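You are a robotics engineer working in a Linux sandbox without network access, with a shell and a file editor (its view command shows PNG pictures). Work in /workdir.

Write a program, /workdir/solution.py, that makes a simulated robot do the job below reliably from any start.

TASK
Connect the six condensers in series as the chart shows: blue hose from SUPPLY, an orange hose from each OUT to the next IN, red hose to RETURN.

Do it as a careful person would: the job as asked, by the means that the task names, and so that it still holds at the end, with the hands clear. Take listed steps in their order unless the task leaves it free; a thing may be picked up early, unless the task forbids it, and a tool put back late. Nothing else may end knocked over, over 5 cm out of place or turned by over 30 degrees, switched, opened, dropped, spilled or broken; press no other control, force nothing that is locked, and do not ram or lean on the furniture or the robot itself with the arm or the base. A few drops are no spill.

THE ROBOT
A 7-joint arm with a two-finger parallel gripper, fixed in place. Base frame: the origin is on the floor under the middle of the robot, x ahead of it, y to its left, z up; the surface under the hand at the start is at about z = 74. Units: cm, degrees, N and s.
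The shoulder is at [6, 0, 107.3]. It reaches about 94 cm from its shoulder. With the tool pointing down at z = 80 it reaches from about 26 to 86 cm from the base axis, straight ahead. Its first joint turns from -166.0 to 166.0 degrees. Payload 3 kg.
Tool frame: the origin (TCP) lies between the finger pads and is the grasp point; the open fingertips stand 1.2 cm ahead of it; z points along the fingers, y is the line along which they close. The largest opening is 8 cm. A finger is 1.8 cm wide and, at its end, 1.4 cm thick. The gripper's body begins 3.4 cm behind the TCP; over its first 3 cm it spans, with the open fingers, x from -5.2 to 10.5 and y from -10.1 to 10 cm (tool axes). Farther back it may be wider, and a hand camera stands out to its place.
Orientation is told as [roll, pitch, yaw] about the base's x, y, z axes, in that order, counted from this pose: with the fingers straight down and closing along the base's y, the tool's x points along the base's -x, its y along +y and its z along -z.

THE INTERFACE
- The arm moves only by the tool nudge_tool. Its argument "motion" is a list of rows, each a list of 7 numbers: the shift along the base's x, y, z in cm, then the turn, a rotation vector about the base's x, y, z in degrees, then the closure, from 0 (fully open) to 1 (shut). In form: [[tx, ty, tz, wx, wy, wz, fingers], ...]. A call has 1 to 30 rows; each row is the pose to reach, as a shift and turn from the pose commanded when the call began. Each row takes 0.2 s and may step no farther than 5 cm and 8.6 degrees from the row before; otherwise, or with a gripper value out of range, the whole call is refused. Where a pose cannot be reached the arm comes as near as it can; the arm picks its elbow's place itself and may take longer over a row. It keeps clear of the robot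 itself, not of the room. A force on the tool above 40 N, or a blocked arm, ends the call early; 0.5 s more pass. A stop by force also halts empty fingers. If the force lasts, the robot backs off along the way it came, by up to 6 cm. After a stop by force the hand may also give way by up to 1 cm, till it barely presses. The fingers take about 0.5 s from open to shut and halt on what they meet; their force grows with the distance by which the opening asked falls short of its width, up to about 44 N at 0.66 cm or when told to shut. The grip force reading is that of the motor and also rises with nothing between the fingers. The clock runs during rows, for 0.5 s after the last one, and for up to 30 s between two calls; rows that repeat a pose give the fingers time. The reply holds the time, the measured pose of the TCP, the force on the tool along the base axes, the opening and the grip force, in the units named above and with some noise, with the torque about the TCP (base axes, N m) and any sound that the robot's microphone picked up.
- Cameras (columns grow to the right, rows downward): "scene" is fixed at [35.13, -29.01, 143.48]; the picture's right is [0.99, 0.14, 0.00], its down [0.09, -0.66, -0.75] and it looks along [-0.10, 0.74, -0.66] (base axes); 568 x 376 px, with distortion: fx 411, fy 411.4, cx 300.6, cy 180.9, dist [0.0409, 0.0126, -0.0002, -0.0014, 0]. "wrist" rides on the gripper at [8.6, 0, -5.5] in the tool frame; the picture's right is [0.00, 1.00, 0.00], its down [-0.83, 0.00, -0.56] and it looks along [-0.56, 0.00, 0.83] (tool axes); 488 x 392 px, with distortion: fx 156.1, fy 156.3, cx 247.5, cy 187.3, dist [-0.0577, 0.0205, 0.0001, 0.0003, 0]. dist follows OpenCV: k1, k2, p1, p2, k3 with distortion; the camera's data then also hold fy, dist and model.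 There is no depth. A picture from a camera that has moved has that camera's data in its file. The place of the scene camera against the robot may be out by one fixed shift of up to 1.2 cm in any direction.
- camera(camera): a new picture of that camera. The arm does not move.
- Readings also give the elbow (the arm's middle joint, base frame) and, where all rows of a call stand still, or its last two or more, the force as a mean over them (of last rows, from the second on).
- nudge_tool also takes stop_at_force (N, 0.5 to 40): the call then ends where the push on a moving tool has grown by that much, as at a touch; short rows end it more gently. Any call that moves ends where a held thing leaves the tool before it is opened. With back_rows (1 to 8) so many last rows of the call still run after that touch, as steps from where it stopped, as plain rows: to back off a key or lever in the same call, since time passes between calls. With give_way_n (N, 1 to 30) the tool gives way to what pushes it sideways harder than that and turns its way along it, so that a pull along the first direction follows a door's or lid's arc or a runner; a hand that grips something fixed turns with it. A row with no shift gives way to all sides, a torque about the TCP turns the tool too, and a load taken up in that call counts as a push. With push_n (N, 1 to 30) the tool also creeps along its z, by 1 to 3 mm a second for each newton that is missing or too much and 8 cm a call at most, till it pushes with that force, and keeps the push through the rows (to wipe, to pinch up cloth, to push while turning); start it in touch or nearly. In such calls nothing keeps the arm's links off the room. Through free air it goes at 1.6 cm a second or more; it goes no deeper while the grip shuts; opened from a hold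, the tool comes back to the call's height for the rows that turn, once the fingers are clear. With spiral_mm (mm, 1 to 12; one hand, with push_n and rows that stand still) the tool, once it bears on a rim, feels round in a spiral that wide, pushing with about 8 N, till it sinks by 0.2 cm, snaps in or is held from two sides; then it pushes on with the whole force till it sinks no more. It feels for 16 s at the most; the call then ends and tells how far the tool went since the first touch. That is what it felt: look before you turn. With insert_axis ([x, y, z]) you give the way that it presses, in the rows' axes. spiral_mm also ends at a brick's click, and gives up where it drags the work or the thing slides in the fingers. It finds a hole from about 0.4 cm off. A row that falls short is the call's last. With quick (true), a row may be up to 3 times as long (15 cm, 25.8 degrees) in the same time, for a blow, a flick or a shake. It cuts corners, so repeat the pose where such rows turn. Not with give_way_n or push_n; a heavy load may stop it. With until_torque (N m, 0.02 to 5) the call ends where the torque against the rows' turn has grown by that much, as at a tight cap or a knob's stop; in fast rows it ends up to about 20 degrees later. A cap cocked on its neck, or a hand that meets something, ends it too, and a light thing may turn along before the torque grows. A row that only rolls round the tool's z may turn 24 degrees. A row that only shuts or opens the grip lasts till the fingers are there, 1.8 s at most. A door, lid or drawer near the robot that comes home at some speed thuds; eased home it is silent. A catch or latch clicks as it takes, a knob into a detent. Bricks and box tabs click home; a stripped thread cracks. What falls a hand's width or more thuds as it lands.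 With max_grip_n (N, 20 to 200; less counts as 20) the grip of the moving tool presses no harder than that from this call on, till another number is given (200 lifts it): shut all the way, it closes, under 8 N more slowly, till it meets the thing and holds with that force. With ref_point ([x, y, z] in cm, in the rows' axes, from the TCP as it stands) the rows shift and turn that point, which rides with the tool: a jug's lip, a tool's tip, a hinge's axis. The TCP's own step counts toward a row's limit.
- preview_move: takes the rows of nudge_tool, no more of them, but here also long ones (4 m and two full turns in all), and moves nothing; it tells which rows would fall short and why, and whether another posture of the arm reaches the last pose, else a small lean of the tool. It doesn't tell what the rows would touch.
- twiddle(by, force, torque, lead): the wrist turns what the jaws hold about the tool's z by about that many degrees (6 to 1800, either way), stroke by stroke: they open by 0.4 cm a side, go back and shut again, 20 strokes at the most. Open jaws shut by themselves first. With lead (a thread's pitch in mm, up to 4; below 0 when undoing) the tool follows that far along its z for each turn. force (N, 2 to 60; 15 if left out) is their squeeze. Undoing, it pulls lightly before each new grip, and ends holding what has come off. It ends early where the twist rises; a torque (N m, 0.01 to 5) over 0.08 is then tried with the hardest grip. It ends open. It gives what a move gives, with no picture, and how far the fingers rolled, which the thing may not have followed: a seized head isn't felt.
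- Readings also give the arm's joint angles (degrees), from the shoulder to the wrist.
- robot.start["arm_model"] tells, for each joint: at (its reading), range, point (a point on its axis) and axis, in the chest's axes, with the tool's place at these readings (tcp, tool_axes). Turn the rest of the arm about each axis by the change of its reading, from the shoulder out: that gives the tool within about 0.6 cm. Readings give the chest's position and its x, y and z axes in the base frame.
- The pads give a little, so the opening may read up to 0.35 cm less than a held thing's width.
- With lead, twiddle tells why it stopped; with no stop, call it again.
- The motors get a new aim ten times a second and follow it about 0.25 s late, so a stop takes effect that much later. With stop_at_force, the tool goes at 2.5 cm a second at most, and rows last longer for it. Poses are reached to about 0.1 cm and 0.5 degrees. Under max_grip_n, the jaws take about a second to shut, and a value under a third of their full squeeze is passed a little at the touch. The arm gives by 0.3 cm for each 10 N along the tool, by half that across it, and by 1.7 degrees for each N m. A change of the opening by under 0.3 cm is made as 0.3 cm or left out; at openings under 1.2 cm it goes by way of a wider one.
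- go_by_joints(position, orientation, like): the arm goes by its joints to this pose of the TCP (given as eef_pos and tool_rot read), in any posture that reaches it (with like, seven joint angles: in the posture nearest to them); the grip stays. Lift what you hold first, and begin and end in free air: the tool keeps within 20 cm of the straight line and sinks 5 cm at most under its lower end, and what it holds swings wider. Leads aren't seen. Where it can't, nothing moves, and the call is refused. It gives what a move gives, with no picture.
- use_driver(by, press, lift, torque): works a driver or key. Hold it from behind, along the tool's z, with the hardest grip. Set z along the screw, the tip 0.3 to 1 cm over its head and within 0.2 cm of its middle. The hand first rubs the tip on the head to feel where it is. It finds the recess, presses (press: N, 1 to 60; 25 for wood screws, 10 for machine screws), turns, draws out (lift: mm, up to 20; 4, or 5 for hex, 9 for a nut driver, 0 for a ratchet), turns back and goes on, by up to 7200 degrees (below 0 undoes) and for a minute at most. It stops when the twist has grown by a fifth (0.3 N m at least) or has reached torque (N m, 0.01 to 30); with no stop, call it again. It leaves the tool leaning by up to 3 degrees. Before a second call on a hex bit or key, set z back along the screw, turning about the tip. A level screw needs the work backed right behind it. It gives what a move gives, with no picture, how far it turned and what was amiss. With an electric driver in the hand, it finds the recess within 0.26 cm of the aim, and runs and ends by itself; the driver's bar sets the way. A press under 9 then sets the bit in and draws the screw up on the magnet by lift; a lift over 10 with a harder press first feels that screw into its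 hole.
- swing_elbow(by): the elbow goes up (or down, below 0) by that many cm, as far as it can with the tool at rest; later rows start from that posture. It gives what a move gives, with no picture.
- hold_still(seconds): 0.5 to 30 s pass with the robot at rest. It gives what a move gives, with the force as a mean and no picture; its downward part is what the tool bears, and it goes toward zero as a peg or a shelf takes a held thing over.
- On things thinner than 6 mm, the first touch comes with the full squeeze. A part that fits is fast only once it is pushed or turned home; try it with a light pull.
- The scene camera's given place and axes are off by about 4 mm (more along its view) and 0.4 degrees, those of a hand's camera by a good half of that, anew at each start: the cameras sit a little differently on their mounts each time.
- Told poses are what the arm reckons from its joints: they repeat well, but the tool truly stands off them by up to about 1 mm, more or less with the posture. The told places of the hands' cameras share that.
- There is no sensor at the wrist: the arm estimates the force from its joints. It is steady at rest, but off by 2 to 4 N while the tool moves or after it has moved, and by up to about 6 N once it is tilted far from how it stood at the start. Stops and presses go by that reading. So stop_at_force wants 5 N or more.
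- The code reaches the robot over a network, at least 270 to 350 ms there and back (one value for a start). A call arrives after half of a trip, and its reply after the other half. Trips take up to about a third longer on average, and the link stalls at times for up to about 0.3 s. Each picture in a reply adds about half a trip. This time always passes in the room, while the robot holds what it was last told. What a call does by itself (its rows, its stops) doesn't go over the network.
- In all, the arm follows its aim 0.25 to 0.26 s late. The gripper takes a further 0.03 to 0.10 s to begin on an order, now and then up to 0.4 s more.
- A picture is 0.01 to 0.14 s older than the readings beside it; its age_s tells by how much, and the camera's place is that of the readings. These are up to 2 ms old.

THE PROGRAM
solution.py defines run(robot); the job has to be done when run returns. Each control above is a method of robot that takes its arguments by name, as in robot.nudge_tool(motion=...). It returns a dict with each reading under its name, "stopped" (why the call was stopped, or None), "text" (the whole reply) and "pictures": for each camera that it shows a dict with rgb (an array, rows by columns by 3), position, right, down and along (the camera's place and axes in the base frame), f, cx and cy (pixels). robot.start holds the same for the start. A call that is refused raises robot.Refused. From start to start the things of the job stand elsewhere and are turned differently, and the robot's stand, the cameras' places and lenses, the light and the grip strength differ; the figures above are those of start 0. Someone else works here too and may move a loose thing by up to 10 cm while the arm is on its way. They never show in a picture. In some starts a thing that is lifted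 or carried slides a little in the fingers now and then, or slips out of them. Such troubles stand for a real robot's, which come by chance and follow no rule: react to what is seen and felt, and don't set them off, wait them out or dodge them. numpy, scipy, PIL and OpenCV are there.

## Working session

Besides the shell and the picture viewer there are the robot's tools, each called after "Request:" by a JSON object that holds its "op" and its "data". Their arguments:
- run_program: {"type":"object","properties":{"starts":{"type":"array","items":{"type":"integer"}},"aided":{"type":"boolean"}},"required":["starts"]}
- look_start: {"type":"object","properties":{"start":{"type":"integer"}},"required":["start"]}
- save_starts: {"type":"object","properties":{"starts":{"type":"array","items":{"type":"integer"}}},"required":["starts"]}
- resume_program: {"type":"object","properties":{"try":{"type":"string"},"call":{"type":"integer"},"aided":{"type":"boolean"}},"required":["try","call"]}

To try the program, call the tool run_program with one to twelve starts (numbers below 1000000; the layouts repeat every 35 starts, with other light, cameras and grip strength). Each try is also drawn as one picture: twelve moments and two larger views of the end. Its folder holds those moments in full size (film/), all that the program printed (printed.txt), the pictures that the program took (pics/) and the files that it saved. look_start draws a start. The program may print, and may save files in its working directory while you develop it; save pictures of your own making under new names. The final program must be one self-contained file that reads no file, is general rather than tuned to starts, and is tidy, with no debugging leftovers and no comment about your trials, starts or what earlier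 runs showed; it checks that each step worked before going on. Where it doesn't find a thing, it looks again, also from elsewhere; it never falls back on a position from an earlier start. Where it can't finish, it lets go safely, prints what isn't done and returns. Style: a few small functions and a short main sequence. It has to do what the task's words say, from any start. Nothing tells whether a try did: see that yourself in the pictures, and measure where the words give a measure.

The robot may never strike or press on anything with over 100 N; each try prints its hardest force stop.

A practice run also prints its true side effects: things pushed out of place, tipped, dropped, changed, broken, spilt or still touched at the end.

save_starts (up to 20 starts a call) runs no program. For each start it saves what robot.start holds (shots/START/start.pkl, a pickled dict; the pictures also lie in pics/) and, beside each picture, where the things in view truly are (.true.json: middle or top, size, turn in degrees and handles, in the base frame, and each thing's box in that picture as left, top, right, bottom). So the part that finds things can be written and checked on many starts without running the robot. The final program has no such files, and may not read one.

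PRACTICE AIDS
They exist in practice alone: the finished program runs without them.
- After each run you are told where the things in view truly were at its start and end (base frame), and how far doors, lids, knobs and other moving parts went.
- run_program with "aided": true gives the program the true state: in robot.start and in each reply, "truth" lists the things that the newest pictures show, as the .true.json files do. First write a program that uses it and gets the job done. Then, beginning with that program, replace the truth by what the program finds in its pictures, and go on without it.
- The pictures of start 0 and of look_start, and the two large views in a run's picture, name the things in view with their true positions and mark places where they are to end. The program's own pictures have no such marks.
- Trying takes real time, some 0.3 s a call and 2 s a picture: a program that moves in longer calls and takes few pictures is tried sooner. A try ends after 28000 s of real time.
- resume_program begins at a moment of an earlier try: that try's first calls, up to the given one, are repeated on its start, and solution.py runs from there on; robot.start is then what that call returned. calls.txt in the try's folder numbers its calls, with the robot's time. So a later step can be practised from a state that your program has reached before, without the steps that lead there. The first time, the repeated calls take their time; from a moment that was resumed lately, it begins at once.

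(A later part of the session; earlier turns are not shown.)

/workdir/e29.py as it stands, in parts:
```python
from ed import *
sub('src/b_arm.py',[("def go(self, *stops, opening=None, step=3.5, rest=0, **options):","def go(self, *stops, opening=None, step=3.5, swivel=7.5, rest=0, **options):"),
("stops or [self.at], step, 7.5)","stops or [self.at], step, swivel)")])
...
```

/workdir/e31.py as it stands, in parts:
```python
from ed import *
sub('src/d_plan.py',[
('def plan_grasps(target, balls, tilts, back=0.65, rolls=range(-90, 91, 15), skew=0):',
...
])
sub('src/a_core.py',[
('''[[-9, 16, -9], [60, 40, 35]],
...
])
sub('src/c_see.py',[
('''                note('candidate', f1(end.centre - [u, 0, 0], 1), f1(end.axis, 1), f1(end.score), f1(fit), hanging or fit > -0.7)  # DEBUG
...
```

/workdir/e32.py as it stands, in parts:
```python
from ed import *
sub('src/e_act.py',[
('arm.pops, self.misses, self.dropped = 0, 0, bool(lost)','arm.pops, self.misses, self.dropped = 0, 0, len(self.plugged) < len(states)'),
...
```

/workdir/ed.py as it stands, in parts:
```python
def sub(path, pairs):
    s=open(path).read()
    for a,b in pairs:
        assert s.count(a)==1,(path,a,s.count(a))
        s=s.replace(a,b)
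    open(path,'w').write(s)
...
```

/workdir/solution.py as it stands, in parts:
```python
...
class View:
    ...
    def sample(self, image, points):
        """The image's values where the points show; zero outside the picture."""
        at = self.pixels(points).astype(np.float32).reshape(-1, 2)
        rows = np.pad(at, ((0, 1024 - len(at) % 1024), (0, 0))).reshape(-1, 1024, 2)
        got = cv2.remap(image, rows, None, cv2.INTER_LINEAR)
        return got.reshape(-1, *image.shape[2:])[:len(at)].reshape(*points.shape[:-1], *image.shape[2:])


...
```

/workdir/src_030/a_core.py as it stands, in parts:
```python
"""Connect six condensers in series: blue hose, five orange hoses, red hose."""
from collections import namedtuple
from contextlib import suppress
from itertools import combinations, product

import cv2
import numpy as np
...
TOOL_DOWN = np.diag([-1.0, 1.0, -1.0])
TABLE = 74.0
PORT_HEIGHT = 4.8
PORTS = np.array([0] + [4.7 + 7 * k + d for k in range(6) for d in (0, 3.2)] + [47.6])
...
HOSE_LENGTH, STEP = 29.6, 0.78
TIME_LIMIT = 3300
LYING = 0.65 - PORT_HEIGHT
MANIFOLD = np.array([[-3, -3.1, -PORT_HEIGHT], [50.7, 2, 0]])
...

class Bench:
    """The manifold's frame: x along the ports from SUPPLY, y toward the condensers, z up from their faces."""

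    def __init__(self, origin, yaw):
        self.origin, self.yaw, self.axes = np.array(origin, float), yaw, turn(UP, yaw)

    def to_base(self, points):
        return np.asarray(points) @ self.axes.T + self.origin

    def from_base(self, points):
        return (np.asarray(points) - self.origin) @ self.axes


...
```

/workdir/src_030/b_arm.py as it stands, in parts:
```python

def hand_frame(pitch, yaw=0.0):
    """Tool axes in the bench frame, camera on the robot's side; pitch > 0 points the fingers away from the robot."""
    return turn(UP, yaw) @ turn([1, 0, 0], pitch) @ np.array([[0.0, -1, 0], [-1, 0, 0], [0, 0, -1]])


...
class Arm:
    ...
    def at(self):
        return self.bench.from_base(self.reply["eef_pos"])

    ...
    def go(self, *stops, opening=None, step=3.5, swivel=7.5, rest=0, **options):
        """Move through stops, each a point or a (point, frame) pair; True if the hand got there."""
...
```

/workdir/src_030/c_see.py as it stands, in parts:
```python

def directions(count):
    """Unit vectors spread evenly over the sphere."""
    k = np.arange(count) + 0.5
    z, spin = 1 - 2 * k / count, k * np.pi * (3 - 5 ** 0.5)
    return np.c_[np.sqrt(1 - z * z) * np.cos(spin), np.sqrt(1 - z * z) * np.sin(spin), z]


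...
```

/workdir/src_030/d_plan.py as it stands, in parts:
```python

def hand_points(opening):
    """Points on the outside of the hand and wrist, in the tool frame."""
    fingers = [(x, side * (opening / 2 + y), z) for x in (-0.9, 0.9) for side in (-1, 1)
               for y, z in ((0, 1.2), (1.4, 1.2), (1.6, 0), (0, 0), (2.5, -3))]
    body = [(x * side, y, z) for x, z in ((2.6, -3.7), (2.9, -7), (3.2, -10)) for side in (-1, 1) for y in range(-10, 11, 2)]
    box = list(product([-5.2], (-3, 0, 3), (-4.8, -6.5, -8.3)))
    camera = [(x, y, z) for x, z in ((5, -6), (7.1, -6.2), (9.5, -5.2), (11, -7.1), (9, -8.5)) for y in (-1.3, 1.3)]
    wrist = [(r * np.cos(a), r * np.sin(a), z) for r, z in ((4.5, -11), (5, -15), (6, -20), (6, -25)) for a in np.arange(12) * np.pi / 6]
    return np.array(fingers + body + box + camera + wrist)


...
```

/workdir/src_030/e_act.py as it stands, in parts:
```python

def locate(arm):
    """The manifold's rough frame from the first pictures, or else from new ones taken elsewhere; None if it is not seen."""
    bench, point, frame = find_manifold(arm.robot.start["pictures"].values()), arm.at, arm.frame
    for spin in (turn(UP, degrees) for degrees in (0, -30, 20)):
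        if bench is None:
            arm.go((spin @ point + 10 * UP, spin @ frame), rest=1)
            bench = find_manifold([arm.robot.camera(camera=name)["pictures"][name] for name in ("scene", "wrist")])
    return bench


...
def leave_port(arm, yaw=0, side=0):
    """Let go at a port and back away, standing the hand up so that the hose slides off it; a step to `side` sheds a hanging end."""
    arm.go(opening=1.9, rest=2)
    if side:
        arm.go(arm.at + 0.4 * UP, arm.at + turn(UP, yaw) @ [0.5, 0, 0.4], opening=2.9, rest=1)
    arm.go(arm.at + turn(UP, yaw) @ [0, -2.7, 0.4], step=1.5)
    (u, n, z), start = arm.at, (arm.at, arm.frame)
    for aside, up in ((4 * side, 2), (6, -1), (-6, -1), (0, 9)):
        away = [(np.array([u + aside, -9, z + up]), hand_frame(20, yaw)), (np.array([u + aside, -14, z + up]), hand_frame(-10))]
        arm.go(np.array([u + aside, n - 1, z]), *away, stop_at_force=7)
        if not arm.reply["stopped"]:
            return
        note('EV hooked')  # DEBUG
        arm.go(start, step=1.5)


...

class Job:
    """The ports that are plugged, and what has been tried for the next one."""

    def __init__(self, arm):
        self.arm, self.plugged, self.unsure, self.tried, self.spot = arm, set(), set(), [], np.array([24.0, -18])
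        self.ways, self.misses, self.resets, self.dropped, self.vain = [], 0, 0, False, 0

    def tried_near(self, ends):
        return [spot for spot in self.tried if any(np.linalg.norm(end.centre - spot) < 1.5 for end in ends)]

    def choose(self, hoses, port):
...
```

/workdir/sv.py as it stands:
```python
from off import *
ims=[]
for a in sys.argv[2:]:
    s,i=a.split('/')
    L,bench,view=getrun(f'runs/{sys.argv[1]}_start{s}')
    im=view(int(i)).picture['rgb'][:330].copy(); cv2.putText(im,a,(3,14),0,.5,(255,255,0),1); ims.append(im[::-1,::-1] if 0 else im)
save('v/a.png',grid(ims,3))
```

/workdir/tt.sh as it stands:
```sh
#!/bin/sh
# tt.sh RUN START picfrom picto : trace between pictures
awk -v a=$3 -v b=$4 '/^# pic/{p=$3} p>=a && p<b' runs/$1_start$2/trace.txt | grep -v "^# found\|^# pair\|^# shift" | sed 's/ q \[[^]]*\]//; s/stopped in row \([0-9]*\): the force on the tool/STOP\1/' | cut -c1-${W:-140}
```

View /workdir/v/a.png

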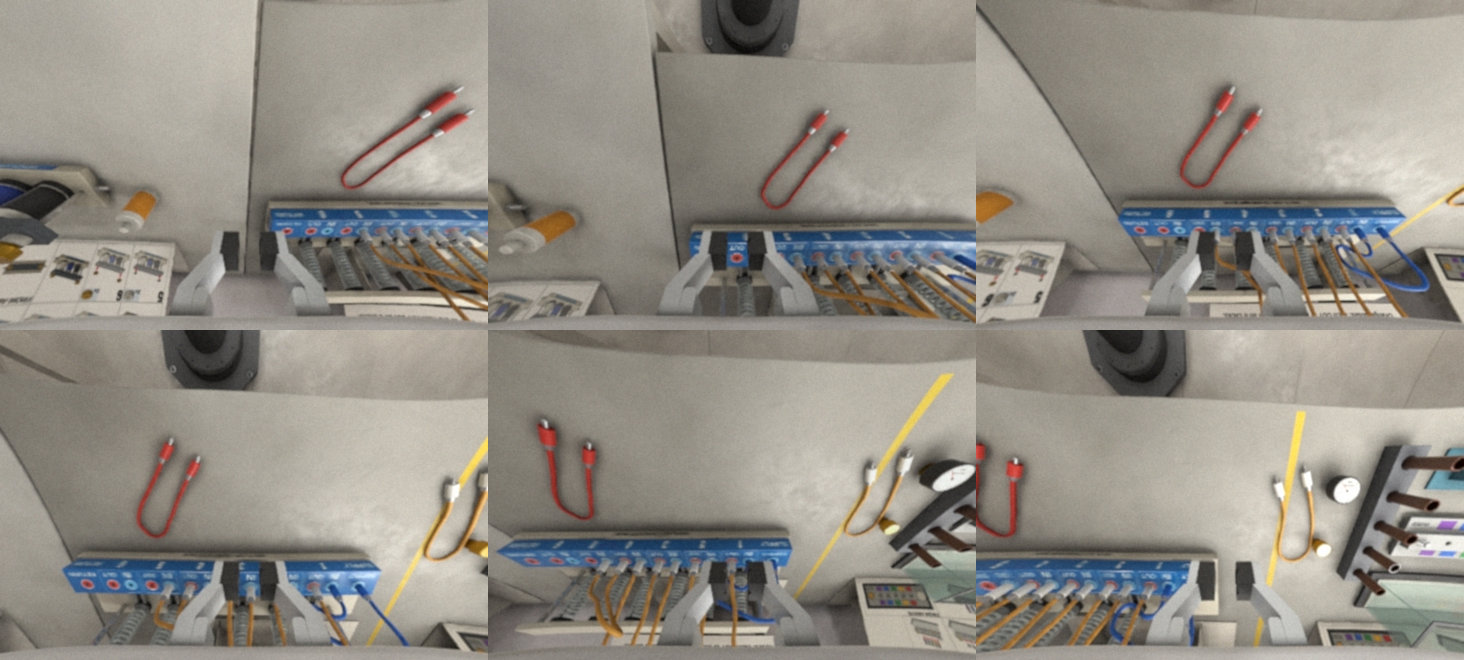

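```bash
cd /workdir && python3 sv.py 030 174/112 174/125 174/141 174/245 149/231 153/217 153/224 169/250 150/177 150/184 150/198 172/150; W=150 ./tt.sh 030 150 177 179 | grep "^#" | cut -c1-200; W=150 ./tt.sh 030 150 123 129 | grep -v "^# pic" | cut -c1-150 | head -40
```

```text
# pic 177 wall 4225
# choices [(2.44, False, [17.0, -22.0, -4.0]), (1.75, True, [17.0, -22.0, -4.0]), (1.34, True, [12.0, -21.0, -4.0])]
# grasp (0.82, [11.73, -20.53, -3.18], [-0.06, -0.72, -0.69], [-0.02, -0.17, -0.98], 2.6, True)
# pic 178 wall 4271
# close [11.66, -21.32, -3.95] [-0.07, -0.98, 0.17] -> [11.66, -21.35, -3.97] [-0.08, -0.98, 0.18] [11.3, -21.64, -3.84] 0.2
# choices [(4.01, False, [41.0, -9.0, -4.0]), (2.23, True, [39.0, -12.0, -4.0]), (3.28, False, [19.0, -14.0, -4.0]), (2.33, True, [19.0, -14.0, -4.0])
# grasp (1.01, [39.32, -12.53, -2.89], [-0.43, 0.33, -0.84], [0.27, 0.0, -0.96], 2.6, True)
t 1369.4 [54.98, -16.98, 12.99] e 0.04 0.4 F [-1, -1, -2] g 2.57 0  
t 1371.9 [46.3, -15.01, 12.5] e 0.06 0.6 F [2, 0, -1] g 2.57 0  
t 1374.5 [37.41, -12.98, 12.04] e 0.07 0.5 F [0, -1, 0] g 2.57 0  
# EV J-63>-32
t 1375.8 [37.49, -12.99, 12.01] e 0.03 0.1 F [0, -1, -1] g 2.57 0  
t 1377.3 [37.49, -12.52, 3.78] e 0.09 0.2 F [1, 1, 0] g 2.57 0  
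t 1380.0 [38.44, -12.59, 0.03] e 0.11 0.4 F [0, -1, 0] g 2.57 0  
# close [39.0, -12.23, -3.89] [-0.85, 0.46, -0.23] -> [38.88, -12.21, -4.11] [-0.89, 0.45, -0.13] [38.68, -12.14, -3.89] 0.81
t 1382.5 [39.09, -12.64, -1.35] e 0.09 0.5 F [1, -1, -2] g 2.57 0  
t 1384.0 [39.16, -12.51, -2.54] e 0.09 0.0 F [1, -1, 0] g 2.57 0  
t 1386.7 [39.3, -12.53, -2.99] e 0.67 0.0 F [0, 0, -1] g 2.57 0  STOP9 changed by as much as was asked; the commanded pose now lies on the row's line,
# touch -0.17
t 1388.0 [39.23, -12.61, -2.98] e 0.12 0.0 F [1, 0, -1] g 2.57 0  
t 1394.5 [39.24, -12.6, -2.94] e 0.04 0.3 F [1, 1, -1] g 1.52 18  
t 1396.0 [39.23, -12.61, -2.93] e 0.01 0.1 F [1, 1, -2] g 2.61 0  
t 1398.3 [37.87, -13.05, 4.9] e 0.05 0.0 F [0, 0, 0] g 2.61 0  
t 1399.8 [37.82, -13.1, 11.97] e 0.08 0.2 F [1, 0, -1] g 1.36 0  
# EV J-63>-40
t 1401.4 [37.92, -13.01, 12.02] e 0.07 0.2 F [0, 0, -2] g 1.36 0  
t 1403.9 [34.93, -13.06, 11.97] e 0.05 0.2 F [1, -1, -2] g 1.36 0  
t 1406.5 [32.0, -12.97, 12.01] e 0.04 0.3 F [0, 0, -1] g 1.36 0  
# EV J-63>-58
t 1408.0 [31.99, -12.96, 12.02] e 0.05 0.2 F [2, 0, -2] g 1.36 0  
t 1409.3 [31.99, -10.29, 12.02] e 0.07 0.2 F [0, 2, -2] g 1.36 0  
t 1410.6 [32.03, -10.17, 11.93] e 0.10 0.1 F [0, 0, -2] g 1.36 0  
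t 1413.2 [39.02, -6.29, 12.01] e 0.06 0.1 F [0, -1, -2] g 1.36 0  
t 1415.4 [46.97, -10.22, 11.98] e 0.04 0.2 F [0, 1, -3] g 1.36 0  
# EV y0/62
# grasp (0.82, [39.56, -12.66, -2.87], [-0.14, 0.21, -0.97], [0.31, 0.04, -0.95], 2.6, True)
t 1421.2 [46.97, -12.97, 12.04] e 0.05 0.1 F [0, 1, -3] g 2.65 0  
t 1423.9 [42.16, -13.05, 12.0] e 0.05 0.2 F [0, 0, -2] g 2.65 0  
t 1426.6 [37.34, -12.95, 12.03] e 0.07 0.1 F [-2, 0, -1] g 2.65 0  
# EV J-38>-12
t 1427.8 [37.34, -12.97, 12.0] e 0.04 0.2 F [0, -1, -2] g 2.65 0  
# EV J-63>-11
t 1429.1 [37.35, -12.98, 12.0] e 0.03 0.1 F [0, 0, -2] g 2.65 0  
t 1430.6 [37.39, -12.93, 3.83] e 0.06 0.1 F [0, 1, 1] g 2.65 0  
t 1433.3 [38.59, -12.84, -0.05] e 0.07 0.2 F [0, -1, -1] g 2.65 0  
```

View /workdir/v/a.png

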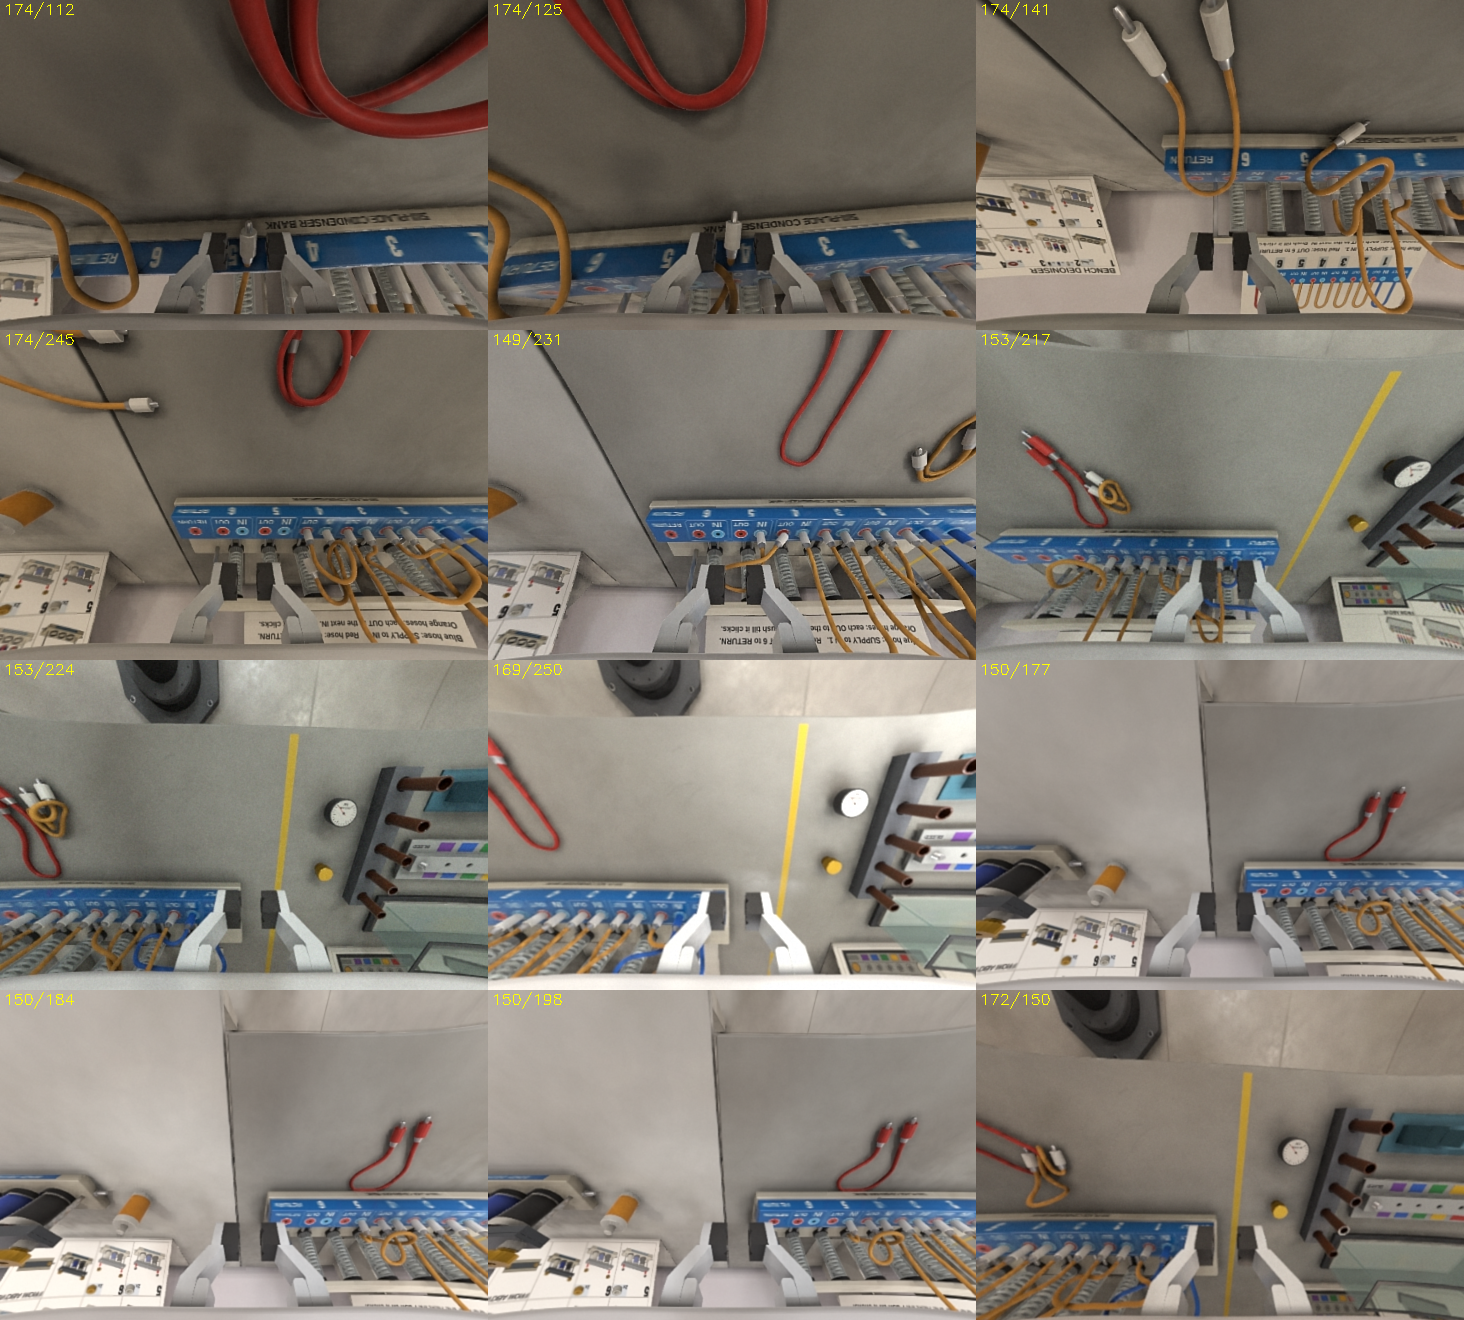

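```bash
cd /workdir && cat > e33.py <<'EOF'
from ed import *
sub('src/e_act.py',[
('''        arm.go(np.array([u + aside, n - 1, z]), *away, stop_at_force=7)
        if not arm.reply["stopped"]:
            return
''','''        if arm.go(np.array([u + aside, n - 1, z]), *away, stop_at_force=7):
            arm.go(np.r_[arm.at[:2], 12], stop_at_force=8)
        if not arm.reply["stopped"]:
            return
'''),
('''        arm.go(start, step=1.5)
''','''        arm.go(np.r_[arm.at[:2], min(arm.at[2], z + up)], start, step=1.5)
'''),
('''

def locate(arm):''','''

# Handling: looking around, taking, dragging and plugging.

def locate(arm):'''),
('''

class Job:''','''

# The job: one pair of ports after the other, from SUPPLY to RETURN.

class Job:'''),
])
sub('src/a_core.py',[
('''"""Connect six condensers in series: blue hose, five orange hoses, red hose."""''',
'''"""Connect six condensers in series: blue hose, five orange hoses, red hose.

The manifold is found in the pictures and gives the frame for all else. For each pair of ports a loose hose is found,
dragged free if need be, and plugged in end by end. A port counts as plugged once its coupling has clicked home and
as long as it is seen to sit there. Units are cm, degrees, N and s.
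"""'''),
('''TIME_LIMIT = 3300
''',''),
('''TABLE = 74.0
''','''TIME_LIMIT = 3200
TABLE = 74.0
'''),
('''

class Bench:''','''

# Frames, cameras and the manifold.

class Bench:'''),
])
sub('src/b_arm.py',[('''

def hand_frame(''','''

# The arm.

def hand_frame(''')])
sub('src/c_see.py',[('''

def directions(''','''

# Seeing couplings and hoses.

def directions(''')])
sub('src/d_plan.py',[('''

def hand_points(''','''

# Planning grasps and places.

def hand_points(''')])
EOF
python3 e33.py && cat > fin.sh <<'EOF'
cat src/[a-y]_*.py | grep -v "# DEBUG$" > solution.py && python3 -c "import solution"
EOF
sh fin.sh && cat > lint.py <<'EOF'
import ast,builtins,collections
src=open('solution.py').read(); T=ast.parse(src)
loads=collections.Counter(n.id for n in ast.walk(T) if isinstance(n,ast.Name) and isinstance(n.ctx,ast.Load))
attrs=collections.Counter(n.attr for n in ast.walk(T) if isinstance(n,ast.Attribute) and isinstance(n.ctx,ast.Load))
top=set()
for n in T.body:
    if isinstance(n,(ast.FunctionDef,ast.ClassDef)): top.add(n.name)
    elif isinstance(n,ast.Assign): top|={m.id for t in n.targets for m in ast.walk(t) if isinstance(m,ast.Name)}
    elif isinstance(n,(ast.Import,ast.ImportFrom)): top|={a.asname or a.name for a in n.names}
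print('unused top',[t for t in top if not loads[t]])
def check(f,outer):
    st={m.id for m in ast.walk(f) if isinstance(m,ast.Name) and isinstance(m.ctx,ast.Store)}|{a.arg for a in ast.walk(f) if isinstance(a,ast.arg)}|{m.name for m in ast.walk(f) if isinstance(m,ast.FunctionDef) and m is not f}
    ld={m.id for m in ast.walk(f) if isinstance(m,ast.Name) and isinstance(m.ctx,ast.Load)}
    if st-ld-{'_','self'}: print('unused in',f.name,st-ld-{'_'})
    if ld-st-top-set(dir(builtins)): print('UNDEFINED in',f.name,ld-st-top-set(dir(builtins)))
for n in T.body:
    if isinstance(n,ast.FunctionDef): check(n,top)
    if isinstance(n,ast.ClassDef):
        for m in n.body:
            if isinstance(m,ast.FunctionDef):
                check(m,top)
                if not attrs[m.name] and m.name!='__init__': print('unused method',m.name)
print('stored attrs unused',{n.attr for n in ast.walk(T) if isinstance(n,ast.Attribute) and isinstance(n.ctx,ast.Store)}-set(attrs))
print(len(src.splitlines()),'lines; longest',max(map(len,src.splitlines())))
EOF
python3 lint.py; grep -n "note(\|trace(\|keep(\|f1(\|hardness\|DEBUG\|open(" solution.py; grep -n "^ *#" solution.py; sed -n '/^def leave_port/,/^def plug_second/p;/^def run/,$p' solution.py
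```

```text
unused top ['run']
stored attrs unused set()
1423 lines; longest 152
27:# Boxes that the hand keeps out of: manifold, table, base plate, condenser rack, chart, the neighbours' things.
33:# Ways to come at a coupling under its own coil: turn about the vertical, tilts, hold behind its middle, forward slope.
35:# Places at which to feel for a port, around the expected one.
37:# What a pixel shows: a hose colour, white, anything but the hand, anything but the hand or an orange hose.
41:# Points on a coupling: distance from the sleeve's middle toward the tip, radius, degrees from the camera's side.
48:# Its exact outline: flanks (distance, offset across), steps (the same, outer and inner radius), the round tip.
77:# Frames, cameras and the manifold.
246:# The arm.
409:# Seeing couplings and hoses.
676:# Planning grasps and places.
848:# Handling: looking around, taking, dragging and plugging.
1219:# The job: one pair of ports after the other, from SUPPLY to RETURN.
def leave_port(arm, yaw=0, side=0):
    """Let go at a port and back away, standing the hand up so that the hose slides off it; a step to `side` sheds a hanging end."""
    arm.go(opening=1.9, rest=2)
    if side:
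        arm.go(arm.at + 0.4 * UP, arm.at + turn(UP, yaw) @ [0.5, 0, 0.4], opening=2.9, rest=1)
    arm.go(arm.at + turn(UP, yaw) @ [0, -2.7, 0.4], step=1.5)
    (u, n, z), start = arm.at, (arm.at, arm.frame)
    for aside, up in ((4 * side, 2), (6, -1), (-6, -1), (0, 9)):
        away = [(np.array([u + aside, -9, z + up]), hand_frame(20, yaw)), (np.array([u + aside, -14, z + up]), hand_frame(-10))]
        if arm.go(np.array([u + aside, n - 1, z]), *away, stop_at_force=7):
            arm.go(np.r_[arm.at[:2], 12], stop_at_force=8)
        if not arm.reply["stopped"]:
            return
        arm.go(np.r_[arm.at[:2], min(arm.at[2], z + up)], start, step=1.5)


def plug_second(arm, port):
def run(robot):
    arm = Arm(robot)
    if not set_up(arm):
        print("Nothing is connected: the manifold was not found.")
        return
    job = Job(arm)
    while arm.reply["time_s"] < TIME_LIMIT:
        try:
            if not job.work():
                break
        except (robot.Refused, ValueError):
            let_go(arm, arm.frame[:, 2], 2.4)
    arm.travel([24, -16, 16], hand_frame(10))
    missing = [name for port, name in enumerate(PORT_NAMES) if port not in job.plugged - job.unsure]
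    print("Not surely connected: " + ", ".join(missing) if missing else "All hoses are connected.")
```

```bash
cd /workdir && rm -rf src_031; cp -r src src_031; cp solution.py solution_031.py; python3 -c "
import random
r=random.SystemRandom(); print([35*r.randrange(30,2000)+k for k in r.sample(range(35),12)])"
```

```text
[36389, 19172, 54024, 3166, 69767, 66004, 51484, 38383, 26538, 41272, 48387, 64825]
```

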